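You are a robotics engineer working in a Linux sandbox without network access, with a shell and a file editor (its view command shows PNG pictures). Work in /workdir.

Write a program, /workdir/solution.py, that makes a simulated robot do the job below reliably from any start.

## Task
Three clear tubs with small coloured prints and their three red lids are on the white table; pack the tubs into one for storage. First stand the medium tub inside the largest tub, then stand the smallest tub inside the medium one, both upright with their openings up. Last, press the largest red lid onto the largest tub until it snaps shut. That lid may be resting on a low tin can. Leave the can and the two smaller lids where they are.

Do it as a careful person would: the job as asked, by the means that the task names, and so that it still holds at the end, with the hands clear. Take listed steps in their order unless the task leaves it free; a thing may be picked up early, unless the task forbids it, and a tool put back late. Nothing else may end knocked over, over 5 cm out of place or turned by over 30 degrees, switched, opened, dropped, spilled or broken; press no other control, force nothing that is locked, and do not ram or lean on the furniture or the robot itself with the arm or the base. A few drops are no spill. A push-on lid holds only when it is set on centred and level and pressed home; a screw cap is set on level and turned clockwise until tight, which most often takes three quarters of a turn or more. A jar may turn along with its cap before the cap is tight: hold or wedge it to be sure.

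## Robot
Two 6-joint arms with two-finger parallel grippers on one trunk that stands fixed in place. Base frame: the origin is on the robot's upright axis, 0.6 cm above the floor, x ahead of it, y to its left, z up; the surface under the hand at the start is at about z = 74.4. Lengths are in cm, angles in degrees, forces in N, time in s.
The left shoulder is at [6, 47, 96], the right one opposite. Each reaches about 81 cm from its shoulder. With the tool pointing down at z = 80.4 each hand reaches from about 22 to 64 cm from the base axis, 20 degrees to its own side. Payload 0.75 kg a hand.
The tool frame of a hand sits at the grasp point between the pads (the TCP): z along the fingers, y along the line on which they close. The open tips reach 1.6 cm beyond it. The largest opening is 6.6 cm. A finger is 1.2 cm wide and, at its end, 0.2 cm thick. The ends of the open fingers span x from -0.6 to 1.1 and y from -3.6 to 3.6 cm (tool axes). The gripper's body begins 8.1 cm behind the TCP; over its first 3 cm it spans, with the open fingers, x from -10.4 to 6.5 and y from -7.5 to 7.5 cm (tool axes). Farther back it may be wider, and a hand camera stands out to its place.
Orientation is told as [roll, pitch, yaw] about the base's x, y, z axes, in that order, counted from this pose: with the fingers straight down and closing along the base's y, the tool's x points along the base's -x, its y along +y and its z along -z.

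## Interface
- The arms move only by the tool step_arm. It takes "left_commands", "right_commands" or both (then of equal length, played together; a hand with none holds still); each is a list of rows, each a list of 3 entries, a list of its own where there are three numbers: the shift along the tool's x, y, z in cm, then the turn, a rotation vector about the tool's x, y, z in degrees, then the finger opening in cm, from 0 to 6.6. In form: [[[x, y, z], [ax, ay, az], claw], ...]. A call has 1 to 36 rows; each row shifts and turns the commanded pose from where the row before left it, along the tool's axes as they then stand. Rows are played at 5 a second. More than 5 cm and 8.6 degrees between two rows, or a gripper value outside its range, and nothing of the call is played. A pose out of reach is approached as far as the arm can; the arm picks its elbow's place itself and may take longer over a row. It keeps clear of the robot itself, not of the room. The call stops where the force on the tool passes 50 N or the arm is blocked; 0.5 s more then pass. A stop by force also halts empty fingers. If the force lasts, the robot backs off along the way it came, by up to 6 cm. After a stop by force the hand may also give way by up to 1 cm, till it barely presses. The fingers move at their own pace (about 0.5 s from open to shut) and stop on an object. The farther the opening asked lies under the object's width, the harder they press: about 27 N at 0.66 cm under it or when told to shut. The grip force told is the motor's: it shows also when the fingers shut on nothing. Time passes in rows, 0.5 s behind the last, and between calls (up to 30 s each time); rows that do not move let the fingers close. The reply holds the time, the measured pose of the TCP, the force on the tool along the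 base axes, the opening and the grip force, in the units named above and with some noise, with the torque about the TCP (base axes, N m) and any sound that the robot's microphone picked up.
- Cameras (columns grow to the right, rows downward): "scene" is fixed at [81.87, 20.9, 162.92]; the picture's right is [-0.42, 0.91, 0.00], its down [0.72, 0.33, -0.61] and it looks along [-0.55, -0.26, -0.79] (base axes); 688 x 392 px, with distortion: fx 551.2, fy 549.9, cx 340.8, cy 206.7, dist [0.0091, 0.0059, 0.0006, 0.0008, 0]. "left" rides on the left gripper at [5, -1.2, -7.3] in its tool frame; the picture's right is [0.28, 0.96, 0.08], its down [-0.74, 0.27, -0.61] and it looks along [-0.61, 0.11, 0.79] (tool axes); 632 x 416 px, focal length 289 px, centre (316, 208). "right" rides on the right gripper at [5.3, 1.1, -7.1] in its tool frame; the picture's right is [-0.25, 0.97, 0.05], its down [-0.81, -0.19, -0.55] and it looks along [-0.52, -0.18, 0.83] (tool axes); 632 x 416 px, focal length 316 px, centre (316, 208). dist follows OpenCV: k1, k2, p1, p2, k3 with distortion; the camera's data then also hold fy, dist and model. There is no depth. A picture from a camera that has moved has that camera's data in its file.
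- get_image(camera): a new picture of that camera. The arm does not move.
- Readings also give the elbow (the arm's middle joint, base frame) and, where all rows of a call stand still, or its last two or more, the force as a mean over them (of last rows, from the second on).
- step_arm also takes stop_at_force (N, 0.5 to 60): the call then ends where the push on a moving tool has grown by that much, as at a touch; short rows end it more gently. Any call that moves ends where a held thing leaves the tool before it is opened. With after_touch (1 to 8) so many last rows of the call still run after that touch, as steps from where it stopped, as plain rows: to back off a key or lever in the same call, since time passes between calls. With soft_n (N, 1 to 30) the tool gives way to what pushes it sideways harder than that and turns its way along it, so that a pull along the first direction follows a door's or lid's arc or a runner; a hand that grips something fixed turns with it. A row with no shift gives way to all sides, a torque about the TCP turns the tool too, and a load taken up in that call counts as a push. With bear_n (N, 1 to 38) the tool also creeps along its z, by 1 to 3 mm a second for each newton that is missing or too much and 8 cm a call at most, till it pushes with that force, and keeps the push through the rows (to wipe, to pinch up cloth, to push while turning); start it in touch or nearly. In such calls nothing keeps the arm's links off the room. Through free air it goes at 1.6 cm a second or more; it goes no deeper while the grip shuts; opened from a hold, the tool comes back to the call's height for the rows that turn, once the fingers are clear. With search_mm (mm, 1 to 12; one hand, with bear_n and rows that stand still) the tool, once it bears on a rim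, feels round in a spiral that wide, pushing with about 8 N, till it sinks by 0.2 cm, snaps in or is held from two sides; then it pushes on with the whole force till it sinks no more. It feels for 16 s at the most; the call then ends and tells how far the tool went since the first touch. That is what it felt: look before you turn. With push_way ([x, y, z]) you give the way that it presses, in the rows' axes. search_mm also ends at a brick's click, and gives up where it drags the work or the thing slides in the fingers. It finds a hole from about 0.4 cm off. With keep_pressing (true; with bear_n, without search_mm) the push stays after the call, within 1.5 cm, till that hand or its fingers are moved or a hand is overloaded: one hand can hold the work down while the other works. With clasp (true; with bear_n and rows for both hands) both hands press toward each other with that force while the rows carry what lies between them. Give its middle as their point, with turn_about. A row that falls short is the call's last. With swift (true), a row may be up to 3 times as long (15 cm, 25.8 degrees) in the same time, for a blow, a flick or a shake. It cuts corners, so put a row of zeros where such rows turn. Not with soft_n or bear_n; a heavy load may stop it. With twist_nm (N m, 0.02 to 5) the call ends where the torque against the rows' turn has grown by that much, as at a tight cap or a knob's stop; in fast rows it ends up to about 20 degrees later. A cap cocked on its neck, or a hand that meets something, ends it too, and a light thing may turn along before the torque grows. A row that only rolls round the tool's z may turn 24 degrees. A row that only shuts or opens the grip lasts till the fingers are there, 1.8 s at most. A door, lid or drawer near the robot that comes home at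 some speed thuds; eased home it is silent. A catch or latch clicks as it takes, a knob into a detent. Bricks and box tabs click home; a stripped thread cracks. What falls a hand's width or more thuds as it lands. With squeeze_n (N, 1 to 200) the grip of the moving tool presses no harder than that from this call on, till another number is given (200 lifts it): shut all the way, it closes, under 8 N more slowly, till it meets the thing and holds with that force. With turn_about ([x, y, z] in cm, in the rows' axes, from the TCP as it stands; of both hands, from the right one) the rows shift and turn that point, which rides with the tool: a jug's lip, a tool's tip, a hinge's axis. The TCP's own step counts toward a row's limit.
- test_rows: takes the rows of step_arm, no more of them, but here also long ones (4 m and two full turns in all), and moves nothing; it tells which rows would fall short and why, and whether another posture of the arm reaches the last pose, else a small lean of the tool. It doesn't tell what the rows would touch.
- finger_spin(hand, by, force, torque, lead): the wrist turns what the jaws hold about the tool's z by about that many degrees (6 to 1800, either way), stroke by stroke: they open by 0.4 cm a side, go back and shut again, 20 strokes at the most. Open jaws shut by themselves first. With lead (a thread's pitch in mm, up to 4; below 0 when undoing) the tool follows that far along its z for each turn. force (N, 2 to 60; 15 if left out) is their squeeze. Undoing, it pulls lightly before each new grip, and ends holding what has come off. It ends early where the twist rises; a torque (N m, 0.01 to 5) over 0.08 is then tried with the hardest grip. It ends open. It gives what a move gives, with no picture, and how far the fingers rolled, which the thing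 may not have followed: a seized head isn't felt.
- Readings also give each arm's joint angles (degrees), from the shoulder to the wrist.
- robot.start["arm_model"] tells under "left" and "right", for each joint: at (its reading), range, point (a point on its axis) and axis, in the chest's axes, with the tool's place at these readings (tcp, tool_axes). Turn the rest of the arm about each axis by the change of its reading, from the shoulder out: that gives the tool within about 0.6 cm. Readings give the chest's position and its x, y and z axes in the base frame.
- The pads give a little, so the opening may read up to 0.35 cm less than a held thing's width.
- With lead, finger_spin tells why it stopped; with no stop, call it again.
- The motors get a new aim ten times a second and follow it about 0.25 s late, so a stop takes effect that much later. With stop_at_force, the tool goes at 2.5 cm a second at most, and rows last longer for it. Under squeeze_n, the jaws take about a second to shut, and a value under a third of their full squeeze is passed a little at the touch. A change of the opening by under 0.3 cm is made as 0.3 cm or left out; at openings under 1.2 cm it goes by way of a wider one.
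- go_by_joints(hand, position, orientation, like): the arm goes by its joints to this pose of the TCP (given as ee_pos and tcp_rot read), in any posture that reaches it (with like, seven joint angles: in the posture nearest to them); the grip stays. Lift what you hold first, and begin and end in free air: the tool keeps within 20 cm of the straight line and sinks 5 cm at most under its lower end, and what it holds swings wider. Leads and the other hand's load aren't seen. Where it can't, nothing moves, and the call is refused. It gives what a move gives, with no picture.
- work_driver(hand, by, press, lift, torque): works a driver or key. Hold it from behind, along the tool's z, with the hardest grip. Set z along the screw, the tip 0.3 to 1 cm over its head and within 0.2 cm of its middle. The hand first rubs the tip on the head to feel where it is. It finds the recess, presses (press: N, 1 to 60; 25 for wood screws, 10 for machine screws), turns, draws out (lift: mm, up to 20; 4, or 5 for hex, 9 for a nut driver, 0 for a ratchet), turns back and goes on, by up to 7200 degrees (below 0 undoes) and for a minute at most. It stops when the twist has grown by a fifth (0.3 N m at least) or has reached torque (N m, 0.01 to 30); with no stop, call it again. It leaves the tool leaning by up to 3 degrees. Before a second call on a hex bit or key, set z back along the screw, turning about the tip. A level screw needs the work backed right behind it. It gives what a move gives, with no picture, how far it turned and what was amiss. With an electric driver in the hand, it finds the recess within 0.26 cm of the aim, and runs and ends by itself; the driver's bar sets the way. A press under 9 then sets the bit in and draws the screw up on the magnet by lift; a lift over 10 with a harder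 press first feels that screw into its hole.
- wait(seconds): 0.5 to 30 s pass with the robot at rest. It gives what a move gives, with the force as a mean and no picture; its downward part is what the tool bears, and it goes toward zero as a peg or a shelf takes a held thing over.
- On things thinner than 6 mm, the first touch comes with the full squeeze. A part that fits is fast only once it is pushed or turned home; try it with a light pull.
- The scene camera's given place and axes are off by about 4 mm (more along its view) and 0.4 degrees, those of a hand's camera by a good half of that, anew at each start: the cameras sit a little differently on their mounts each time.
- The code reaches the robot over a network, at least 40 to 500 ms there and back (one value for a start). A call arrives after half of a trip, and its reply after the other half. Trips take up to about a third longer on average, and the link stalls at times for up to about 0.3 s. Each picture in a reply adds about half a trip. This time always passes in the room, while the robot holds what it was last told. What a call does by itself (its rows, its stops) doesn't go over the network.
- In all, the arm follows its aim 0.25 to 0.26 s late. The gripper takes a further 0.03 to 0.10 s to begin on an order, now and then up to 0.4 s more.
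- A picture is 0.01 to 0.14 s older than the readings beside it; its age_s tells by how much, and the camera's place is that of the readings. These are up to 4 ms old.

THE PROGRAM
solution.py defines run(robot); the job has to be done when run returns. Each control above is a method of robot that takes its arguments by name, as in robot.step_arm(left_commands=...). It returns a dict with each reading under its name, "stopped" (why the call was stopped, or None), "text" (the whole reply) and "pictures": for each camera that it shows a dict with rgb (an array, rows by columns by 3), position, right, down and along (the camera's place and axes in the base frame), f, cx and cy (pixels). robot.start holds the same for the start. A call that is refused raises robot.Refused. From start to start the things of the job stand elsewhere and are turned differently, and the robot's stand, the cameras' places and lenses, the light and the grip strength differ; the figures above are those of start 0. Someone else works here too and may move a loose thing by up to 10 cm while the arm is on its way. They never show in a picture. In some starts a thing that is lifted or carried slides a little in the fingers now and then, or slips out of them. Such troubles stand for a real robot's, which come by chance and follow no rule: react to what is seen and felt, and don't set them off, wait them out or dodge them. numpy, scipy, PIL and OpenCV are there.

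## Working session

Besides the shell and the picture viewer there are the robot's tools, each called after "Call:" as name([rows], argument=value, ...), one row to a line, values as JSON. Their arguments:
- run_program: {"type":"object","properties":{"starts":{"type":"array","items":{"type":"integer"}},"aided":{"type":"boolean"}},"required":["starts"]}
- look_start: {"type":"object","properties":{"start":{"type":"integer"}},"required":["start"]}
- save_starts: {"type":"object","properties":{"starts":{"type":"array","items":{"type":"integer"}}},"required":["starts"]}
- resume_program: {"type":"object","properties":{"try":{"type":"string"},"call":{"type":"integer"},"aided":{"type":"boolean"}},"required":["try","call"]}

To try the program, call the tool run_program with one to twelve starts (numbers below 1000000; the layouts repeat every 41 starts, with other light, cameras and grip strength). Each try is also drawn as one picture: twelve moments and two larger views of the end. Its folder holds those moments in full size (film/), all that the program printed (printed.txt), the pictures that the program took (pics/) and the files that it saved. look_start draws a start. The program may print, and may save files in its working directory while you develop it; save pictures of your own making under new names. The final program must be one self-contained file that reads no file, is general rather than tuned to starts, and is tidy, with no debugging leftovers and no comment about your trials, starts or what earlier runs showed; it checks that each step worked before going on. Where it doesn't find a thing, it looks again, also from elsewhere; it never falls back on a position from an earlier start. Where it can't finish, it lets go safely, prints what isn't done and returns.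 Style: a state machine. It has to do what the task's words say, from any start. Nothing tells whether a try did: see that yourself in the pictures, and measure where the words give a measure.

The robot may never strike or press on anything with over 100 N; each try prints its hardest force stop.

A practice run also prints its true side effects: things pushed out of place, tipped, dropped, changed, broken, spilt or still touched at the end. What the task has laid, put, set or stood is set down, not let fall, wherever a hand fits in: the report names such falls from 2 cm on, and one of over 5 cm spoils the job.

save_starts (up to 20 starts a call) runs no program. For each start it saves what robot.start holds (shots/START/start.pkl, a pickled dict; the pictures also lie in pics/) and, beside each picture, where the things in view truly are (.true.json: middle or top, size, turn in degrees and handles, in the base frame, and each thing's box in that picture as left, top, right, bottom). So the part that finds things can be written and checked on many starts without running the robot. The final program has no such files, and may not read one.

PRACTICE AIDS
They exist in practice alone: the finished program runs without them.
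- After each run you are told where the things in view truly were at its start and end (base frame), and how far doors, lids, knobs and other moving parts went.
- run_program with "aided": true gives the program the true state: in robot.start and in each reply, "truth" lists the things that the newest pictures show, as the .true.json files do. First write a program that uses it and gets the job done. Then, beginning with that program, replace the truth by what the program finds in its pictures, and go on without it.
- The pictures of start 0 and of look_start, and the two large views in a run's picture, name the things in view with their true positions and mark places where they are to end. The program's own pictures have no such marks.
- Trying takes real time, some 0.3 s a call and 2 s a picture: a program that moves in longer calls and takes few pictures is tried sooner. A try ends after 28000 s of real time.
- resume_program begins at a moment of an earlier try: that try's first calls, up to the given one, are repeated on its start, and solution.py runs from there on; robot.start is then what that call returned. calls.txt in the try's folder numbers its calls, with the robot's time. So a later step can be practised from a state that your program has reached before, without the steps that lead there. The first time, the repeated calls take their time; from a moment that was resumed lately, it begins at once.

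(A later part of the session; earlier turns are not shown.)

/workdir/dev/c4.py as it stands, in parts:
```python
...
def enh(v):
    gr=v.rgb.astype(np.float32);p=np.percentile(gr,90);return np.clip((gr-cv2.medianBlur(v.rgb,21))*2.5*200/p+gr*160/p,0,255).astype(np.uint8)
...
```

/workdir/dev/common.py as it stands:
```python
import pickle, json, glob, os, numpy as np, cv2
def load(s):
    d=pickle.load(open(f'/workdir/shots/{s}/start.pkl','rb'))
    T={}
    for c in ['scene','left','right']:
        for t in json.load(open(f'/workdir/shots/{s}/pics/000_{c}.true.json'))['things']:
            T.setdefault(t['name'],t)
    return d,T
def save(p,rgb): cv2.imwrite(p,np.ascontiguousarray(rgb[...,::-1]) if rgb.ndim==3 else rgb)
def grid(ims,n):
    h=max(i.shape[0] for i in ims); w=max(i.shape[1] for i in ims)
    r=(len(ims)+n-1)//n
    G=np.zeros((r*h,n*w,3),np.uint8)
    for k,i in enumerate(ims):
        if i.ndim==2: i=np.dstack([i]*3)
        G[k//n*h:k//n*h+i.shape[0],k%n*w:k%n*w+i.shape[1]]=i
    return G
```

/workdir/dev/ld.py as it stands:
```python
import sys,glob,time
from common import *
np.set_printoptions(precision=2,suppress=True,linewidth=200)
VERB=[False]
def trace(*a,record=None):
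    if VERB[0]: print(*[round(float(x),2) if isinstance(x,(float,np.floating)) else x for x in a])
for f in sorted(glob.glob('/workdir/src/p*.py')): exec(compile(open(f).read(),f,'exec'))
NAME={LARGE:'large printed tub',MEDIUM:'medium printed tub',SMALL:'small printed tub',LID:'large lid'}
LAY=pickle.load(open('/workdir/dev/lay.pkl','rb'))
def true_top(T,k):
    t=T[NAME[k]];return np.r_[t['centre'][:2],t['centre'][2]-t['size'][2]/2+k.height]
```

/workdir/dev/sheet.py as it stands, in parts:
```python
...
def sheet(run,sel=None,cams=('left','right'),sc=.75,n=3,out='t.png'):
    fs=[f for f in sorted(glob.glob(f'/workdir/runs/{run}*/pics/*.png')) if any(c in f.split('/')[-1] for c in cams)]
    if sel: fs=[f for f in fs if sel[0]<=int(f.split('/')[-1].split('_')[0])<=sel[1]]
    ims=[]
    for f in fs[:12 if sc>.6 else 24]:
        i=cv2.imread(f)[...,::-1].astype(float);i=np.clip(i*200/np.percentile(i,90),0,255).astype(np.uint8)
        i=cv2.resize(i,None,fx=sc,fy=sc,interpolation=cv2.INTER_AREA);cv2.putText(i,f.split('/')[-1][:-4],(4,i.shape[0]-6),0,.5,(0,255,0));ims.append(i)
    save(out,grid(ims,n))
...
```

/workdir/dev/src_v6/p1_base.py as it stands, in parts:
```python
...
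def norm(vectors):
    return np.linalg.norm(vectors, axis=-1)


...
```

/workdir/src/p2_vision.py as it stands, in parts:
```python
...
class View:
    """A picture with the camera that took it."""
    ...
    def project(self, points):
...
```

Call:
run_program(starts=[1000,1001,1002,1003,1004,1005,1006,1007,1008,1009,1010,1011], aided=false)

```text
start 1000: the program ran to its end; ended at 210 s after 139 calls; force stops 0; side effects: none; picture: runs/042_start1000/film.png
truly, at the start (base frame, cm): medium printed tub middle [66.3, -26.2, 78.5], turned -31.0 degrees; tub large top [62.1, -9.7, 76.0], turned 31.0 degrees; small printed tub middle [43.8, -5.6, 77.9], turned -74.0 degrees; tub medium top [66.3, -26.2, 76.0], turned -31.0 degrees; large printed tub middle [62.1, -9.7, 79.1], turned 31.0 degrees; large lid middle [56.0, 12.0, 79.7], turned -103.0 degrees; can of tuna middle [56.0, 12.0, 77.6], turned -103.0 degrees
truly, at the end (base frame, cm): medium printed tub middle [61.6, -9.8, 78.8], turned -23.0 degrees; tub large top [61.9, -10.0, 76.0], turned 29.0 degrees; small printed tub middle [61.9, -10.1, 78.5], turned -158.0 degrees; tub medium top [61.6, -9.8, 76.3], turned -23.0 degrees; large printed tub middle [61.9, -10.0, 79.1], turned 29.0 degrees
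truly, parts that move: kitchen scale tare button slides from 0 (shut) to 2 (open) mm: -0 at the start, -0 to -0 on the way, -0 at the end
Done: the tubs are nested and the lid is snapped on.

start 1001: the program ran to its end; ended at 305 s after 170 calls; force stops 0; side effects: none; picture: runs/042_start1001/film.png
truly, at the start (base frame, cm): medium printed tub middle [52.4, -25.3, 77.5], turned -154.0 degrees; tub large top [64.7, 11.7, 75.0], turned 157.0 degrees; small printed tub middle [54.1, 1.0, 76.9], turned 52.0 degrees; tub medium top [52.4, -25.3, 75.0], turned -154.0 degrees; large printed tub middle [64.7, 11.7, 78.1], turned 157.0 degrees; large lid middle [54.2, 25.9, 78.6], turned -91.0 degrees; can of tuna middle [54.2, 25.9, 76.6], turned -91.0 degrees; washing-up liquid pump middle [66.1, 35.6, 92.6], slid to -0.0 (shut 0.0, open 1.3); washing-up liquid middle [67.3, 36.0, 82.0], turned -73.0 degrees
truly, at the end (base frame, cm): medium printed tub middle [64.9, 11.4, 77.8], turned -67.0 degrees; small printed tub middle [65.4, 11.2, 77.5], turned 40.0 degrees; large printed tub middle [64.6, 11.7, 78.1], turned 157.0 degrees; porridge oats box middle [47.4, -61.4, 85.1], turned -17.0 degrees; kitchen scale middle [45.7, 61.9, 75.6], turned -132.0 degrees; washing-up liquid pump middle [66.1, 35.6, 92.6], slid to -0.0 (shut 0.0, open 1.3); can of tuna middle [54.2, 25.9, 76.6], turned -91.0 degrees
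truly, parts that move: washing-up liquid pump slides from 0 (shut) to 13 (open) mm: -0 at the start, -0 to -0 on the way, -0 at the end; kitchen scale tare button slides from 0 (shut) to 2 (open) mm: -0 at the start, -0 to -0 on the way, -0 at the end
carry: the left arm stopped in row 8 (left hand): the held thing left the tool; the commanded pose is now the measured one
inspect: the medium tub is not seen inside the large tub
Done: the tubs are nested and the lid is snapped on.

start 1002: the program ran to its end; ended at 167 s after 118 calls; force stops 0; side effects: none; picture: runs/042_start1002/film.png
truly, at the start (base frame, cm): medium printed tub middle [48.4, -21.4, 78.3], turned -52.0 degrees; tub large top [47.5, 5.8, 75.8], turned -76.0 degrees; small printed tub middle [26.3, 0.3, 77.7], turned 38.0 degrees; tub medium top [48.4, -21.4, 75.8], turned -52.0 degrees; large printed tub middle [47.5, 5.8, 78.9], turned -76.0 degrees; large lid middle [40.0, 31.6, 79.5], turned -141.0 degrees; small lid middle [61.6, -4.1, 76.0], turned -119.0 degrees; medium lid middle [65.8, -23.2, 76.0], turned -65.0 degrees; funnel middle [71.4, 9.2, 81.8], turned -38.0 degrees
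truly, at the end (base frame, cm): medium printed tub middle [47.3, 5.3, 78.6], turned 19.0 degrees; small printed tub middle [46.8, 5.2, 78.3], turned 132.0 degrees; large printed tub middle [47.1, 5.8, 78.9], turned -76.0 degrees; can of tuna middle [40.0, 31.6, 77.4], turned -141.0 degrees; porridge oats box middle [58.8, -48.3, 85.8], turned 77.0 degrees; kitchen scale middle [28.7, 71.1, 76.4], turned -72.0 degrees
truly, parts that move: washing-up liquid pump slides from 0 (shut) to 13 (open) mm: -0 at the start, -0 to -0 on the way, -0 at the end
Done: the tubs are nested and the lid is snapped on.

start 1003: the program ran to its end; ended at 223 s after 122 calls; force stops 0; side effects: none; picture: runs/042_start1003/film.png
truly, at the start (base frame, cm): medium printed tub middle [50.5, -16.0, 78.4], turned -81.0 degrees; tub large top [56.5, 2.1, 75.9], turned -155.0 degrees; small printed tub middle [40.1, -14.7, 77.8], turned -82.0 degrees; tub medium top [50.5, -16.0, 75.9], turned -81.0 degrees; large printed tub middle [56.5, 2.1, 79.0], turned -155.0 degrees; large lid middle [58.3, 16.8, 79.5], turned -89.0 degrees; can of tuna middle [58.3, 16.8, 77.5], turned -89.0 degrees
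truly, at the end (base frame, cm): medium printed tub middle [56.7, 2.2, 78.7], turned -144.0 degrees; small printed tub middle [56.3, 2.8, 78.4], turned 179.0 degrees; large printed tub middle [56.5, 2.2, 79.0], turned -154.0 degrees; kitchen scale tare button middle [33.0, 59.4, 77.5], slid to -0.0 (shut 0.0, open 0.2); kitchen scale middle [40.9, 65.9, 76.5], turned -84.0 degrees
truly, parts that move: kitchen scale tare button slides from 0 (shut) to 2 (open) mm: -0 at the start, -0 to -0 on the way, -0 at the end
Done: the tubs are nested and the lid is snapped on.

start 1004: the program ran to its end; ended at 250 s after 131 calls; force stops 0; side effects: none; picture: runs/042_start1004/film.png
truly, at the start (base frame, cm): medium printed tub middle [42.2, -31.0, 78.0], turned -82.0 degrees; tub large top [48.3, -6.1, 75.5], turned -87.0 degrees; small printed tub middle [26.1, -14.9, 77.4], turned -149.0 degrees; tub medium top [42.2, -31.0, 75.5], turned -82.0 degrees; large printed tub middle [48.3, -6.1, 78.6], turned -87.0 degrees; large lid middle [44.1, 23.8, 79.2], turned -67.0 degrees; can of tuna middle [44.1, 23.8, 77.1], turned -67.0 degrees; kitchen roll middle [69.3, -7.1, 86.7], turned -173.0 degrees
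truly, at the end (base frame, cm): medium printed tub middle [48.5, -6.2, 78.3], turned -57.0 degrees; large printed tub middle [48.4, -6.0, 78.6], turned -87.0 degrees; porridge oats box middle [51.9, -56.5, 86.1], turned -24.0 degrees; kitchen scale middle [35.4, 66.1, 76.1], turned -92.0 degrees; can of tuna middle [44.1, 23.8, 77.1], turned -67.0 degrees
approach: the large lid lies otherwise than planned for
Done: the tubs are nested and the lid is snapped on.

start 1005: the program ran to its end; ended at 198 s after 121 calls; force stops 0; side effects: none; picture: runs/042_start1005/film.png
truly, at the start (base frame, cm): medium printed tub middle [43.4, -23.5, 77.6], turned 126.0 degrees; tub large top [46.0, 5.2, 75.1], turned -52.0 degrees; small printed tub middle [30.8, -9.8, 77.0], turned -82.0 degrees; tub medium top [43.4, -23.5, 75.1], turned 126.0 degrees; large printed tub middle [46.0, 5.2, 78.2], turned -52.0 degrees; large lid middle [49.0, 29.1, 78.7], turned -140.0 degrees; can of tuna middle [49.0, 29.1, 76.7], turned -140.0 degrees; medium lid middle [58.9, -19.3, 75.3], turned -119.0 degrees; small lid middle [60.8, -0.4, 75.3], turned -38.0 degrees; kitchen roll middle [64.6, -35.9, 86.3], turned 161.0 degrees
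truly, at the end (base frame, cm): large printed tub middle [45.9, 5.5, 78.2], turned -51.0 degrees; porridge oats box middle [53.0, -54.9, 86.4], turned -14.0 degrees; can of tuna middle [48.9, 29.2, 76.7], turned -140.0 degrees; kitchen roll middle [64.6, -35.9, 86.3], turned 161.0 degrees
truly, parts that move: kitchen scale tare button slides from 0 (shut) to 2 (open) mm: -0 at the start, -0 to -0 on the way, -0 at the end
Done: the tubs are nested and the lid is snapped on.

start 1006: the program ran to its end; ended at 277 s after 168 calls; force stops 0; side effects: none; picture: runs/042_start1006/film.png
truly, at the start (base frame, cm): medium printed tub middle [45.9, -22.0, 77.9], turned 146.0 degrees; tub large top [49.3, -2.1, 75.4], turned 121.0 degrees; small printed tub middle [26.7, 7.3, 77.3], turned 114.0 degrees; tub medium top [45.9, -22.0, 75.4], turned 146.0 degrees; large printed tub middle [49.3, -2.1, 78.5], turned 121.0 degrees; large lid middle [43.9, 26.5, 79.1], turned -130.0 degrees; can of tuna middle [43.9, 26.5, 77.0], turned -130.0 degrees
truly, at the end (base frame, cm): medium printed tub middle [49.9, -2.7, 78.2], turned 152.0 degrees; tub large top [49.6, -2.4, 75.4], turned 120.0 degrees; small printed tub middle [50.2, -2.3, 77.9], turned 41.0 degrees; tub medium top [49.9, -2.7, 75.7], turned 152.0 degrees; large printed tub middle [49.6, -2.4, 78.5], turned 120.0 degrees; kitchen scale middle [37.5, 65.2, 76.0], turned -99.0 degrees; can of tuna middle [44.9, 25.2, 77.0], turned -132.0 degrees
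truly, parts that move: kitchen scale tare button slides from 0 (shut) to 2 (open) mm: -0 at the start, -0 to -0 on the way, -0 at the end
grasp: the left arm stopped in row 6 (left hand): the held thing left the tool; the commanded pose is now the measured one
grasp: the left arm stopped in row 6 (left hand): the held thing left the tool; the commanded pose is now the measured one
Done: the tubs are nested and the lid is snapped on.

start 1007: the program ran to its end; ended at 190 s after 120 calls; force stops 0; side effects: none; picture: runs/042_start1007/film.png
truly, at the start (base frame, cm): medium printed tub middle [45.7, -23.2, 77.3], turned -8.0 degrees; tub large top [50.0, -2.6, 74.8], turned 97.0 degrees; small printed tub middle [28.1, -4.0, 76.7], turned -91.0 degrees; tub medium top [45.7, -23.2, 74.8], turned -8.0 degrees; large printed tub middle [50.0, -2.6, 77.9], turned 97.0 degrees; small lid middle [60.5, -10.3, 75.0], turned -96.0 degrees; large lid middle [56.2, 16.1, 78.5], turned -84.0 degrees; medium lid middle [60.8, -28.8, 75.0], turned -95.0 degrees; can of tuna middle [56.2, 16.1, 76.4], turned -84.0 degrees
truly, at the end (base frame, cm): medium printed tub middle [49.7, -3.0, 77.6], turned 41.0 degrees; large printed tub middle [49.8, -2.6, 77.9], turned 96.0 degrees; porridge oats box middle [54.4, -60.8, 86.0], turned -62.0 degrees
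truly, parts that move: kitchen scale tare button slides from 0 (shut) to 2 (open) mm: -0 at the start, -0 to -0 on the way, -0 at the end
Done: the tubs are nested and the lid is snapped on.

start 1008: the program ran to its end; ended at 236 s after 140 calls; force stops 0; side effects: none; picture: runs/042_start1008/film.png
truly, at the start (base frame, cm): medium printed tub middle [53.7, -21.6, 77.4], turned -26.0 degrees; tub large top [46.7, 5.2, 74.9], turned 94.0 degrees; small printed tub middle [24.2, -9.6, 76.8], turned -58.0 degrees; tub medium top [53.7, -21.6, 74.9], turned -26.0 degrees; large printed tub middle [46.7, 5.2, 78.0], turned 94.0 degrees; large lid middle [43.5, 22.5, 78.6], turned -33.0 degrees; can of tuna middle [43.5, 22.5, 76.5], turned -33.0 degrees; small lid middle [66.5, 2.4, 75.1], turned -46.0 degrees; porridge oats box middle [44.9, -51.4, 84.8], turned -64.0 degrees
truly, at the end (base frame, cm): medium printed tub middle [45.4, 5.2, 77.7], turned -21.0 degrees; large printed tub middle [45.9, 5.1, 78.0], turned 96.0 degrees; porridge oats box middle [44.9, -51.4, 84.8], turned -64.0 degrees; washing-up liquid pump middle [61.2, -47.2, 92.5], slid to -0.0 (shut 0.0, open 1.3); washing-up liquid middle [60.2, -47.9, 81.9], turned 126.0 degrees; can of tuna middle [43.5, 22.5, 76.5], turned -33.0 degrees
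truly, parts that move: washing-up liquid pump slides from 0 (shut) to 13 (open) mm: -0 at the start, -0 to -0 on the way, -0 at the end
approach: the medium tub is not seen where it was
Done: the tubs are nested and the lid is snapped on.

start 1009: the program ran to its end; ended at 189 s after 117 calls; force stops 0; side effects: none; picture: runs/042_start1009/film.png
truly, at the start (base frame, cm): medium printed tub middle [60.5, -3.3, 77.7], turned 28.0 degrees; tub large top [59.0, 20.7, 75.2], turned 164.0 degrees; small printed tub middle [37.2, -5.6, 77.1], turned -132.0 degrees; tub medium top [60.5, -3.3, 75.2], turned 28.0 degrees; large printed tub middle [59.0, 20.7, 78.3], turned 164.0 degrees; large lid middle [44.8, 31.0, 78.9], turned -91.0 degrees; funnel middle [65.2, 45.3, 81.1], turned -51.0 degrees; porridge oats box middle [79.7, 28.8, 86.0], turned 54.0 degrees; microwave door middle [57.0, -101.5, 106.0], turned to 0.0 degrees (shut 0.0, open 100.0)
truly, at the end (base frame, cm): medium printed tub middle [59.1, 21.3, 78.0], turned 110.0 degrees; small printed tub middle [59.1, 21.2, 77.7], turned -100.0 degrees; large printed tub middle [59.2, 20.9, 78.3], turned 165.0 degrees; can of tuna middle [44.8, 31.0, 76.8], turned -91.0 degrees
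truly, parts that move: microwave door turns from 0 (shut) to 100 (open) degrees: 0 at the start, 0 to 0 on the way, 0 at the end
Done: the tubs are nested and the lid is snapped on.

start 1010: the program ran to its end; ended at 218 s after 141 calls; force stops 0; side effects: none; picture: runs/042_start1010/film.png
truly, at the start (base frame, cm): medium printed tub middle [55.1, -12.1, 77.4], turned -84.0 degrees; tub large top [42.4, 12.5, 74.9], turned -59.0 degrees; small printed tub middle [38.5, -13.6, 76.8], turned 96.0 degrees; tub medium top [55.1, -12.1, 74.9], turned -84.0 degrees; large printed tub middle [42.4, 12.5, 78.0], turned -59.0 degrees; large lid middle [42.5, 33.2, 78.6], turned -110.0 degrees; can of tuna middle [42.5, 33.2, 76.5], turned -110.0 degrees; funnel middle [68.1, 26.7, 80.9], turned 163.0 degrees; small lid middle [66.4, 1.1, 75.1], turned -72.0 degrees
truly, at the end (base frame, cm): medium printed tub middle [41.5, 11.9, 77.7], turned -72.0 degrees; large printed tub middle [42.0, 12.0, 78.0], turned -54.0 degrees; can of tuna middle [42.8, 33.5, 76.5], turned -110.0 degrees; porridge oats box middle [60.4, -44.3, 86.3], turned -84.0 degrees; kitchen scale tare button middle [20.6, 67.0, 76.5], slid to -0.0 (shut 0.0, open 0.2); kitchen scale middle [28.5, 73.5, 75.5], turned -83.0 degrees
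truly, parts that move: kitchen scale tare button slides from 0 (shut) to 2 (open) mm: -0 at the start, -0 to -0 on the way, -0 at the end
grasp: the left arm stopped in row 5 (left hand): the held thing left the tool; the commanded pose is now the measured one
Done: the tubs are nested and the lid is snapped on.

start 1011: the program ran to its end; ended at 163 s after 117 calls; force stops 0; side effects: none; picture: runs/042_start1011/film.png
truly, at the start (base frame, cm): medium printed tub middle [43.8, -9.0, 77.8], turned -146.0 degrees; tub large top [45.1, 10.4, 75.3], turned -63.0 degrees; small printed tub middle [24.1, 3.0, 77.2], turned -14.0 degrees; tub medium top [43.8, -9.0, 75.3], turned -146.0 degrees; large printed tub middle [45.1, 10.4, 78.4], turned -63.0 degrees; washing-up liquid pump middle [62.0, 34.6, 92.9], slid to -0.0 (shut 0.0, open 1.3); large lid middle [42.6, 29.1, 79.0], turned -69.0 degrees; can of tuna middle [42.6, 29.1, 76.9], turned -69.0 degrees; washing-up liquid middle [61.9, 33.4, 82.3], turned 179.0 degrees; small lid middle [60.9, 0.9, 75.5], turned -118.0 degrees; medium lid middle [59.9, -16.5, 75.5], turned -127.0 degrees; kitchen roll middle [71.8, 21.2, 86.5], turned -68.0 degrees; kitchen scale tare button middle [26.6, 56.3, 76.9], slid to -0.0 (shut 0.0, open 0.2); funnel middle [64.2, -31.8, 81.2], turned -72.0 degrees
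truly, at the end (base frame, cm): large printed tub middle [44.9, 10.3, 78.4], turned -63.0 degrees; kitchen scale tare button middle [26.6, 56.3, 76.9], slid to -0.0 (shut 0.0, open 0.2); porridge oats box middle [58.4, -53.5, 86.0], turned -44.0 degrees; kitchen scale middle [29.8, 66.0, 75.9], turned -51.0 degrees; can of tuna middle [42.6, 29.1, 76.9], turned -69.0 degrees; washing-up liquid middle [61.9, 33.4, 82.3], turned 179.0 degrees
truly, parts that move: washing-up liquid pump slides from 0 (shut) to 13 (open) mm: -0 at the start, -0 to -0 on the way, -0 at the end; kitchen scale tare button slides from 0 (shut) to 2 (open) mm: -0 at the start, -0 to -0 on the way, -0 at the end
Done: the tubs are nested and the lid is snapped on.
```

```bash
cd /workdir; ls runs/042_start1000/film runs/042_start1000/pics | tr '\n' ' ' | cut -c1-900; echo; cat runs/042_start1000/pics/000_scene.json 2>/dev/null | head -c 600; head -3 runs/042_start1000/calls.txt
```

```text
runs/042_start1000/film: 00_0s.png 01_19s.png 02_30s.png 03_47s.png 04_59s.png 05_80s.png 06_90s.png 07_115s.png 08_129s.png 09_159s.png 10_179s.png 11_210s.png  runs/042_start1000/pics: 000_left.json 000_left.png 000_right.json 000_right.png 000_scene.json 000_scene.png 006_scene.json 006_scene.png 010_right.json 010_right.png 012_right.json 012_right.png 014_right.json 014_right.png 017_right.json 017_right.png 019_right.json 019_right.png 022_right.json 022_right.png 024_right.json 024_right.png 029_right.json 029_right.png 032_right.json 032_right.png 034_right.json 034_right.png 040_right.json 040_right.png 042_right.json 042_right.png 046_right.json 046_right.png 049_right.json 049_right.png 052_right.json 052_right.png 054_right.json 054_right.png 056_right.json 056_right.png 059_right.json 059_right.png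 061_right.json 061_right.png 063_right.json 063_right.png 068_right.json 068_

{"position": [76.8, 24.9, 168.89], "right": [-0.7428, 0.6695, 0.0], "down": [0.534, 0.5925, -0.6031], "along": [-0.4038, -0.448, -0.7976], "f": 393.4, "cx": 364.6, "cy": 194.6, "fy": 393.3, "dist": [0.0183, -0.0163, -0.0001, -0.0004, 0], "model": "radial", "age_s": 0.058}1 0.9 s go_by_joints
2 1.8 s go_by_joints
3 7.4 s step_arm
```

```bash
cd /workdir/dev; cat > ends.py <<'EOF'
# ends.py RUN start:x,y,z ...  -> crops of each try's last frame round the large tub, over the last look into it
from ld import *
import json
ims=[]
for a in sys.argv[2:]:
    s,p=a.split(':');p=np.array(eval(p));d=f'/workdir/runs/{sys.argv[1]}_start{s}'
    im=cv2.imread(sorted(glob.glob(d+'/film/*'))[-1])[...,::-1];ref=cv2.imread(d+'/pics/000_scene.png')
    v=View(dict(json.load(open(d+'/pics/000_scene.json')),rgb=im));k=im.shape[1]/ref.shape[1]
    c=v.project(p)*k;h=int(13*v.focal[0]*k/norm(p-v.eye))
    i=cv2.resize(cv2.getRectSubPix(np.ascontiguousarray(im),(2*h,2*h),tuple(map(float,c))),(260,260),interpolation=cv2.INTER_CUBIC)
    i=np.clip(i*(215/np.percentile(i,90)),0,255).astype(np.uint8);cv2.putText(i,s,(4,16),0,.6,(0,0,255),2);ims.append(i)
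save('t.png',grid(ims,4))
EOF
python3 ends.py 042 1000:61.9,-10,79 1001:64.6,11.7,78 1002:47.1,5.8,79 1003:56.5,2.2,79 1004:48.4,-6,79 1005:45.9,5.5,78 1006:49.6,-2.4,78 1007:49.8,-2.6,78 1008:45.9,5.1,78 1009:59.2,20.9,78 1010:42,12,78 1011:44.9,10.3,78
```

```text
(no output)
```

View /workdir/dev/t.png

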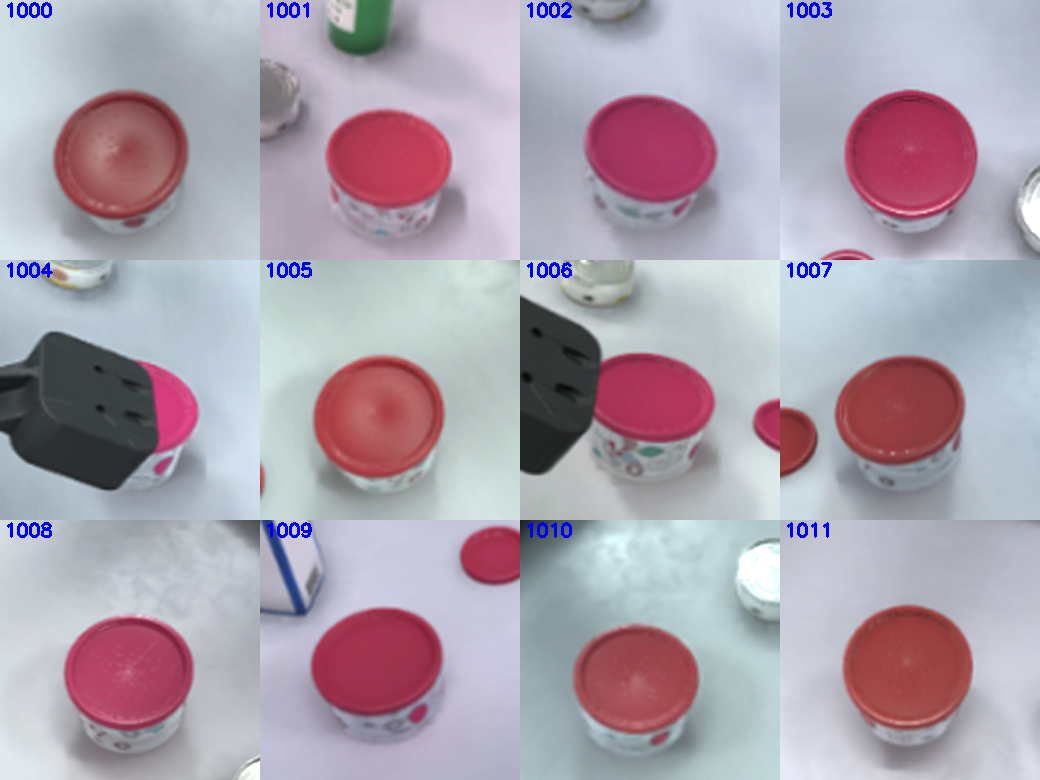

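```bash
cd /workdir/dev; cat > inner.py <<'EOF'
from c4 import *
ims=[]
for d in sorted(glob.glob(f'/workdir/runs/{sys.argv[1]}_start*')):
    v=View.__new__(View);v.rgb=np.ascontiguousarray(cv2.imread(sorted(glob.glob(d+'/pics/*.png'))[-6])[...,::-1])
    i=cv2.resize(enh(v),(380,250),interpolation=cv2.INTER_AREA);cv2.putText(i,d[-4:],(4,244),0,.6,(0,255,0),2);ims.append(i)
save('t.png',grid(ims,4))
EOF
python3 inner.py 042
```

```text
(no output)
```

View /workdir/dev/t.png

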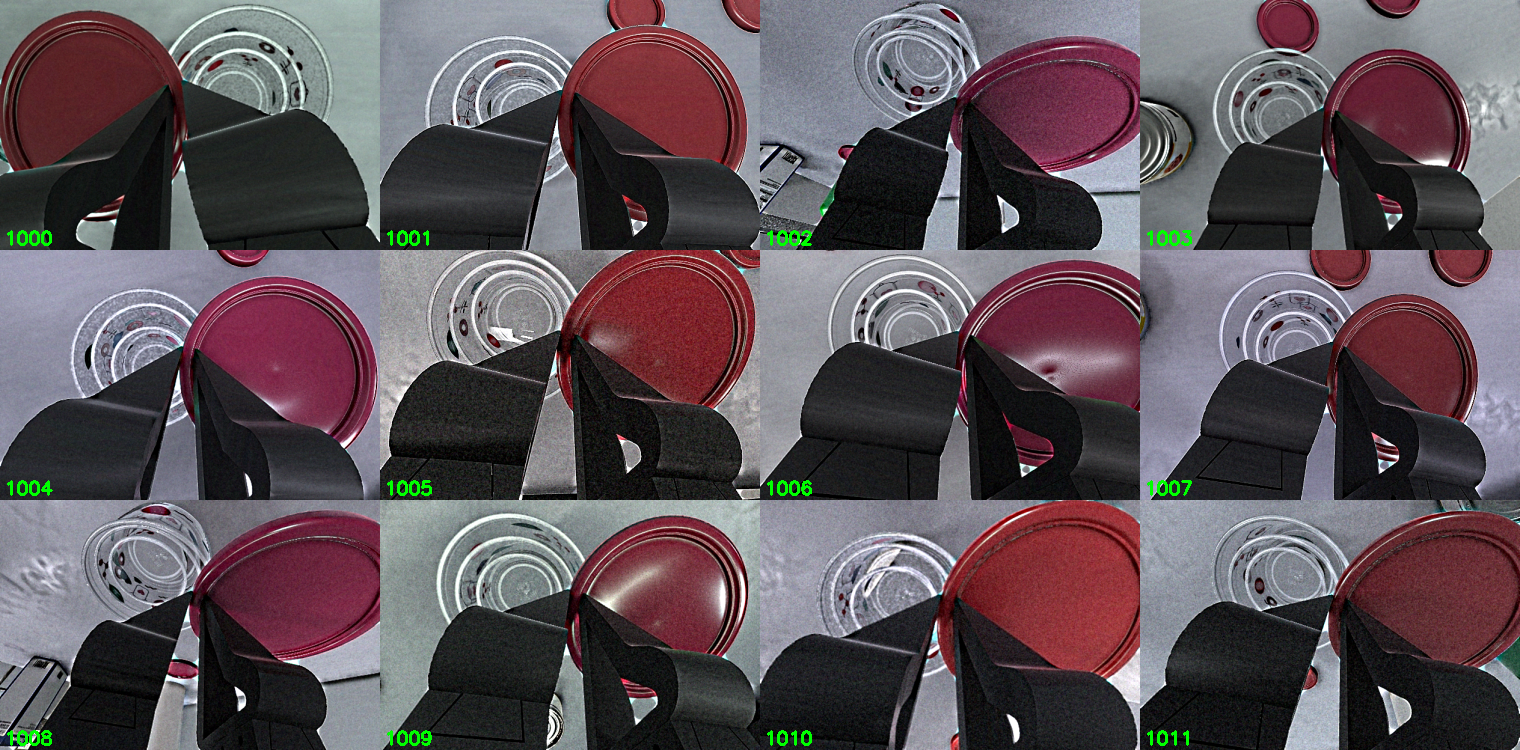

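Call:
run_program(starts=[1012,1013,1014,1015,1016,1017,1018,1019,1020,1021], aided=false)

```text
start 1012: the program ran to its end; ended at 203 s after 119 calls; force stops 0; side effects: none; picture: runs/043_start1012/film.png
truly, at the start (base frame, cm): medium printed tub middle [42.3, -25.7, 77.9], turned 106.0 degrees; tub large top [46.1, 5.1, 75.4], turned 71.0 degrees; small printed tub middle [26.4, -4.8, 77.3], turned -73.0 degrees; tub medium top [42.3, -25.7, 75.4], turned 106.0 degrees; large printed tub middle [46.1, 5.1, 78.5], turned 71.0 degrees; large lid middle [46.2, 24.5, 79.1], turned -126.0 degrees; can of tuna middle [46.2, 24.5, 77.0], turned -126.0 degrees; small lid middle [65.1, -15.7, 75.6], turned -78.0 degrees; kitchen roll middle [71.8, -1.2, 86.6], turned -77.0 degrees
truly, at the end (base frame, cm): medium printed tub middle [46.1, 5.0, 78.2], turned 169.0 degrees; large printed tub middle [45.9, 4.6, 78.5], turned 72.0 degrees; porridge oats box middle [51.3, -51.1, 86.1], turned 4.0 degrees; kitchen scale tare button middle [21.9, 59.2, 77.0], slid to -0.0 (shut 0.0, open 0.2); kitchen scale middle [30.3, 64.9, 76.0], turned -89.0 degrees; can of tuna middle [46.2, 24.5, 77.0], turned -126.0 degrees
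truly, parts that move: kitchen scale tare button slides from 0 (shut) to 2 (open) mm: -0 at the start, -0 to -0 on the way, -0 at the end; washing-up liquid pump slides from 0 (shut) to 13 (open) mm: -0 at the start, -0 to -0 on the way, -0 at the end
Done: the tubs are nested and the lid is snapped on.

start 1013: the program ran to its end; ended at 1484 s after 695 calls; force stops 1, the hardest at 50 N; side effects: none; picture: runs/043_start1013/film.png
truly, at the start (base frame, cm): medium printed tub middle [60.2, -7.4, 78.5], turned 102.0 degrees; tub large top [60.8, 17.8, 76.0], turned 176.0 degrees; small printed tub middle [34.4, -11.7, 77.9], turned -118.0 degrees; large printed tub middle [60.8, 17.8, 79.1], turned 176.0 degrees; large lid middle [40.5, 20.7, 79.7], turned -116.0 degrees; can of tuna middle [40.5, 20.7, 77.6], turned -116.0 degrees; washing-up liquid pump middle [63.4, 37.9, 93.6], slid to -0.0 (shut 0.0, open 1.3); washing-up liquid middle [62.8, 39.0, 83.1], turned 27.0 degrees
truly, at the end (base frame, cm): medium printed tub middle [60.7, -7.6, 78.5], turned 108.0 degrees; tub large top [56.8, 3.3, 76.0], turned 120.0 degrees; small printed tub middle [61.2, -7.5, 78.2], turned 5.0 degrees; tub medium top [60.7, -7.6, 76.0], turned 108.0 degrees; large printed tub middle [56.8, 3.3, 79.1], turned 120.0 degrees; washing-up liquid pump middle [63.4, 37.9, 93.6], slid to -0.0 (shut 0.0, open 1.3); kitchen scale middle [29.6, 70.5, 76.6], turned -88.0 degrees; large lid middle [40.5, 20.7, 79.7], turned -116.0 degrees; can of tuna middle [40.5, 20.7, 77.6], turned -116.0 degrees; washing-up liquid middle [62.8, 39.0, 83.1], turned 27.0 degrees
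truly, parts that move: washing-up liquid pump slides from 0 (shut) to 13 (open) mm: -0 at the start, -0 to -0 on the way, -0 at the end; kitchen scale tare button slides from 0 (shut) to 2 (open) mm: -0 at the start, -0 to -0 on the way, -0 at the end; microwave door turns from 0 (shut) to 100 (open) degrees: 0 at the start, 0 to 0 on the way, 0 at the end
approach: the medium tub is not seen where it was
plan: no hand can bring the medium tub to the large tub
approach: the medium tub is not seen where it was
search: the medium tub is nowhere to be seen
inspect: the medium tub is not seen inside the large tub
approach: the medium tub lies otherwise than planned for
approach: the medium tub is not seen where it was
grasp: the fingers do not get down over the medium tub
grasp: the fingers do not get down over the medium tub
scout: the large tub is not seen where it was
search: the large tub is nowhere to be seen
grasp: the right arm stopped in row 13 (right hand): the force on the tool passed its limit at 50 N (the readings are from after the stop); the commanded pose is now the measured one
approach: the medium tub is not seen where it was
inspect: the medium tub is not seen inside the large tub
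approach: the medium tub lies otherwise than planned for
approach: the medium tub is not seen where it was
grasp: the fingers do not get down over the medium tub
approach: the medium tub is not seen where it was
inspect: the medium tub is not seen inside the large tub
inspect: the large tub is not seen where it was
search: the large tub is nowhere to be seen
scout: the large tub stands elsewhere than planned for
approach: the medium tub is not seen where it was
inspect: the medium tub is not seen inside the large tub
approach: the medium tub lies otherwise than planned for
grasp: the fingers do not get down over the medium tub
approach: the medium tub lies otherwise than planned for
inspect: the medium tub is not seen inside the large tub
approach: the small tub is not seen where it was
approach: the small tub is not seen where it was
Not done: the small tub is not in the medium one; the large lid is not snapped on

start 1014: the program ran to its end; ended at 256 s after 137 calls; force stops 0; side effects: none; picture: runs/043_start1014/film.png
truly, at the start (base frame, cm): medium printed tub middle [52.3, -36.0, 77.4], turned -2.0 degrees; tub large top [43.6, -5.7, 74.9], turned -96.0 degrees; small printed tub middle [26.7, -16.1, 76.8], turned 127.0 degrees; tub medium top [52.3, -36.0, 74.9], turned -2.0 degrees; large printed tub middle [43.6, -5.7, 78.0], turned -96.0 degrees; large lid middle [55.6, 23.6, 78.6], turned -106.0 degrees; can of tuna middle [55.6, 23.6, 76.5], turned -106.0 degrees; porridge oats box middle [52.6, -55.8, 85.6], turned -81.0 degrees; small lid middle [64.1, -17.7, 75.1], turned -119.0 degrees
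truly, at the end (base frame, cm): medium printed tub middle [44.1, -5.7, 77.7], turned 19.0 degrees; large printed tub middle [43.7, -5.6, 78.0], turned -96.0 degrees; porridge oats box middle [52.6, -55.8, 85.6], turned -81.0 degrees; kitchen scale tare button middle [31.2, 63.8, 76.5], slid to -0.0 (shut 0.0, open 0.2); kitchen scale middle [40.1, 68.9, 75.5], turned -93.0 degrees
truly, parts that move: kitchen scale tare button slides from 0 (shut) to 2 (open) mm: -0 at the start, -0 to -0 on the way, -0 at the end
approach: the medium tub is not seen where it was
Done: the tubs are nested and the lid is snapped on.

start 1015: the program ran to its end; ended at 185 s after 117 calls; force stops 0; side effects: none; picture: runs/043_start1015/film.png
truly, at the start (base frame, cm): medium printed tub middle [46.5, -30.7, 78.1], turned 85.0 degrees; tub large top [40.9, 2.1, 75.6], turned 10.0 degrees; small printed tub middle [31.3, -18.0, 77.5], turned 70.0 degrees; tub medium top [46.5, -30.7, 75.6], turned 85.0 degrees; large printed tub middle [40.9, 2.1, 78.7], turned 10.0 degrees; small lid middle [62.2, -8.0, 75.8], turned -118.0 degrees; medium lid middle [64.1, -26.4, 75.8], turned -74.0 degrees; porridge oats box middle [46.1, -49.6, 86.5], turned -7.0 degrees; washing-up liquid pump middle [67.3, 9.3, 93.2], slid to -0.0 (shut 0.0, open 1.3); large lid middle [45.2, 30.4, 79.3], turned -141.0 degrees; washing-up liquid middle [66.5, 8.3, 82.7], turned 140.0 degrees; can of tuna middle [45.2, 30.4, 77.2], turned -141.0 degrees; kitchen roll middle [72.1, -43.1, 86.8], turned -50.0 degrees
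truly, at the end (base frame, cm): medium printed tub middle [40.7, 1.3, 78.4], turned 147.0 degrees; tub large top [40.8, 1.5, 75.6], turned 10.0 degrees; small printed tub middle [40.6, 2.0, 78.1], turned 31.0 degrees; tub medium top [40.7, 1.3, 75.9], turned 147.0 degrees; large printed tub middle [40.8, 1.5, 78.7], turned 10.0 degrees; porridge oats box middle [46.1, -49.6, 86.5], turned -7.0 degrees; can of tuna middle [45.2, 30.4, 77.2], turned -141.0 degrees
truly, parts that move: washing-up liquid pump slides from 0 (shut) to 13 (open) mm: -0 at the start, -0 to -0 on the way, -0 at the end
Done: the tubs are nested and the lid is snapped on.

start 1016: the program ran to its end; ended at 193 s after 131 calls; force stops 0; side effects: none; picture: runs/043_start1016/film.png
truly, at the start (base frame, cm): medium printed tub middle [63.3, 71.7, 78.6], turned 115.0 degrees; tub large top [47.9, 78.6, 76.1], turned -154.0 degrees; small printed tub middle [26.2, 68.5, 78.0], turned -76.0 degrees; tub medium top [63.3, 71.7, 76.1], turned 115.0 degrees; large printed tub middle [47.9, 78.6, 79.2], turned -154.0 degrees; large lid middle [25.0, 96.7, 79.8], turned -34.0 degrees; can of tuna middle [25.0, 96.7, 77.7], turned -34.0 degrees
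truly, at the end (base frame, cm): medium printed tub middle [47.5, 79.2, 78.9], turned 103.0 degrees; small printed tub middle [47.4, 79.5, 78.6], turned 64.0 degrees; large printed tub middle [47.3, 78.7, 79.2], turned -155.0 degrees; kitchen roll middle [50.3, 51.0, 87.3], turned 97.0 degrees; large lid middle [47.3, 78.7, 82.4], turned -76.0 degrees
approach: the large lid lies otherwise than planned for
Done: the tubs are nested and the lid is snapped on.

start 1017: the program ran to its end; ended at 243 s after 140 calls; force stops 0; side effects: none; picture: runs/043_start1017/film.png
truly, at the start (base frame, cm): medium printed tub middle [44.8, -7.8, 78.4], turned 106.0 degrees; tub large top [44.2, 11.2, 75.9], turned -86.0 degrees; small printed tub middle [28.3, 3.9, 77.8], turned 143.0 degrees; tub medium top [44.8, -7.8, 75.9], turned 106.0 degrees; large printed tub middle [44.2, 11.2, 79.0], turned -86.0 degrees; large lid middle [41.5, 30.9, 79.5], turned -28.0 degrees; can of tuna middle [41.5, 30.9, 77.5], turned -28.0 degrees; small lid middle [61.6, 3.0, 76.1], turned -75.0 degrees; medium lid middle [62.3, -16.1, 76.1], turned -33.0 degrees; kitchen roll middle [68.8, 15.2, 87.1], turned 173.0 degrees
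truly, at the end (base frame, cm): medium printed tub middle [43.6, 10.9, 78.7], turned 127.0 degrees; tub large top [43.9, 10.6, 75.9], turned -80.0 degrees; small printed tub middle [43.5, 10.9, 78.4], turned 161.0 degrees; tub medium top [43.6, 10.9, 76.2], turned 127.0 degrees; large printed tub middle [43.9, 10.6, 79.0], turned -80.0 degrees; porridge oats box middle [53.4, -53.1, 85.6], turned -35.0 degrees; can of tuna middle [41.5, 30.9, 77.5], turned -28.0 degrees
truly, parts that move: kitchen scale tare button slides from 0 (shut) to 2 (open) mm: -0 at the start, -0 to -0 on the way, -0 at the end
approach: the medium tub is not seen where it was
Done: the tubs are nested and the lid is snapped on.

start 1018: the program ran to its end; ended at 204 s after 138 calls; force stops 0; side effects: none; picture: runs/043_start1018/film.png
truly, at the start (base frame, cm): medium printed tub middle [47.8, -10.9, 77.8], turned -81.0 degrees; tub large top [43.1, 12.8, 75.3], turned 86.0 degrees; small printed tub middle [24.0, -4.9, 77.2], turned -72.0 degrees; tub medium top [47.8, -10.9, 75.3], turned -81.0 degrees; large printed tub middle [43.1, 12.8, 78.4], turned 86.0 degrees; large lid middle [45.7, 29.2, 78.9], turned -106.0 degrees; can of tuna middle [45.7, 29.2, 76.9], turned -106.0 degrees; kitchen roll middle [62.8, 29.1, 86.5], turned -116.0 degrees; small lid middle [60.8, 0.2, 75.4], turned -143.0 degrees; medium lid middle [62.2, -19.8, 75.4], turned -59.0 degrees
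truly, at the end (base frame, cm): large printed tub middle [42.7, 12.8, 78.4], turned 85.0 degrees; porridge oats box middle [46.1, -51.6, 85.0], turned -29.0 degrees; kitchen scale middle [29.0, 65.9, 75.9], turned -131.0 degrees; kitchen scale tare button middle [18.9, 67.4, 76.9], slid to -0.0 (shut 0.0, open 0.2); can of tuna middle [45.7, 29.2, 76.9], turned -106.0 degrees; kitchen roll middle [62.8, 29.1, 86.5], turned -116.0 degrees
truly, parts that move: kitchen scale tare button slides from 0 (shut) to 2 (open) mm: -0 at the start, -0 to -0 on the way, -0 at the end
approach: the medium tub is not seen where it was
Done: the tubs are nested and the lid is snapped on.

start 1019: the program ran to its end; ended at 204 s after 120 calls; force stops 0; side effects: none; picture: runs/043_start1019/film.png
truly, at the start (base frame, cm): medium printed tub middle [44.8, -33.3, 77.4], turned 127.0 degrees; tub large top [47.2, -1.3, 74.9], turned 9.0 degrees; small printed tub middle [26.9, -4.4, 76.8], turned 113.0 degrees; tub medium top [44.8, -33.3, 74.9], turned 127.0 degrees; large printed tub middle [47.2, -1.3, 78.0], turned 9.0 degrees; large lid middle [51.1, 23.4, 78.5], turned -89.0 degrees; can of tuna middle [51.1, 23.4, 76.5], turned -89.0 degrees
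truly, at the end (base frame, cm): medium printed tub middle [47.2, -2.0, 77.7], turned -151.0 degrees; tub large top [46.7, -1.9, 74.9], turned 11.0 degrees; small printed tub middle [46.8, -1.6, 77.4], turned 43.0 degrees; tub medium top [47.2, -2.0, 75.2], turned -151.0 degrees; large printed tub middle [46.7, -1.9, 78.0], turned 11.0 degrees; washing-up liquid pump middle [41.0, -58.7, 92.5], slid to -0.0 (shut 0.0, open 1.3); washing-up liquid middle [39.9, -59.2, 81.9], turned 115.0 degrees; porridge oats box middle [55.7, -56.4, 85.9], turned -62.0 degrees; kitchen roll middle [68.5, -52.9, 86.1], turned -3.0 degrees
truly, parts that move: kitchen scale tare button slides from 0 (shut) to 2 (open) mm: -0 at the start, -0 to -0 on the way, -0 at the end; washing-up liquid pump slides from 0 (shut) to 13 (open) mm: -0 at the start, -0 to -0 on the way, -0 at the end
Done: the tubs are nested and the lid is snapped on.

start 1020: the program ran to its end; ended at 704 s after 379 calls; force stops 4, the hardest at 50 N; side effects: none; picture: runs/043_start1020/film.png
truly, at the start (base frame, cm): medium printed tub middle [50.2, -12.0, 76.9], turned 162.0 degrees; tub large top [48.3, 4.1, 74.4], turned 130.0 degrees; small printed tub middle [23.4, -8.8, 76.3], turned -12.0 degrees; tub medium top [50.2, -12.0, 74.4], turned 162.0 degrees; large printed tub middle [48.3, 4.1, 77.5], turned 130.0 degrees; large lid middle [52.5, 20.5, 78.0], turned -102.0 degrees; can of tuna middle [52.5, 20.5, 76.0], turned -102.0 degrees; kitchen scale tare button middle [30.1, 50.0, 76.0], slid to -0.0 (shut 0.0, open 0.2)
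truly, at the end (base frame, cm): large printed tub middle [49.5, 6.0, 77.5], turned 128.0 degrees; kitchen scale tare button middle [30.1, 50.0, 76.0], slid to -0.0 (shut 0.0, open 0.2); kitchen scale middle [33.5, 59.6, 75.0], turned -52.0 degrees
truly, parts that move: kitchen scale tare button slides from 0 (shut) to 2 (open) mm: -0 at the start, -0 to -0 on the way, -0 at the end
approach: the medium tub is not seen where it was
press: the lid does not snap
press: the lid does not snap
press: the lid does not snap
press: the lid does not snap
press: the lid does not snap
press: the lid does not snap
grasp: the left arm stopped in row 6 (left hand): the held thing left the tool; the commanded pose is now the measured one
approach: the large lid lies otherwise than planned for
Done: the tubs are nested and the lid is snapped on.

start 1021: the program ran to its end; ended at 240 s after 155 calls; force stops 0; side effects: none; picture: runs/043_start1021/film.png
truly, at the start (base frame, cm): medium printed tub middle [39.9, -28.7, 78.1], turned 10.0 degrees; tub large top [44.2, 4.5, 75.6], turned -128.0 degrees; small printed tub middle [24.4, -3.5, 77.5], turned -4.0 degrees; tub medium top [39.9, -28.7, 75.6], turned 10.0 degrees; large printed tub middle [44.2, 4.5, 78.7], turned -128.0 degrees; large lid middle [49.5, 24.7, 79.3], turned -61.0 degrees; can of tuna middle [49.5, 24.7, 77.2], turned -61.0 degrees
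truly, at the end (base frame, cm): large printed tub middle [44.0, 4.3, 78.7], turned -128.0 degrees; porridge oats box middle [46.8, -54.7, 86.0], turned -75.0 degrees; washing-up liquid pump middle [55.1, -42.4, 93.2], slid to -0.0 (shut 0.0, open 1.3); kitchen scale tare button middle [29.2, 63.7, 77.3], slid to -0.0 (shut 0.0, open 0.2); washing-up liquid middle [54.4, -41.5, 82.7], turned 36.0 degrees; kitchen scale middle [39.1, 66.2, 76.2], turned -108.0 degrees; can of tuna middle [49.5, 24.7, 77.2], turned -61.0 degrees
truly, parts that move: kitchen scale tare button slides from 0 (shut) to 2 (open) mm: -0 at the start, -0 to -0 on the way, -0 at the end; washing-up liquid pump slides from 0 (shut) to 13 (open) mm: -0 at the start, -0 to -0 on the way, -0 at the end
approach: the medium tub is not seen where it was
grasp: the right arm stopped in row 9 (right hand): the held thing left the tool; the commanded pose is now the measured one
Done: the tubs are nested and the lid is snapped on.
```

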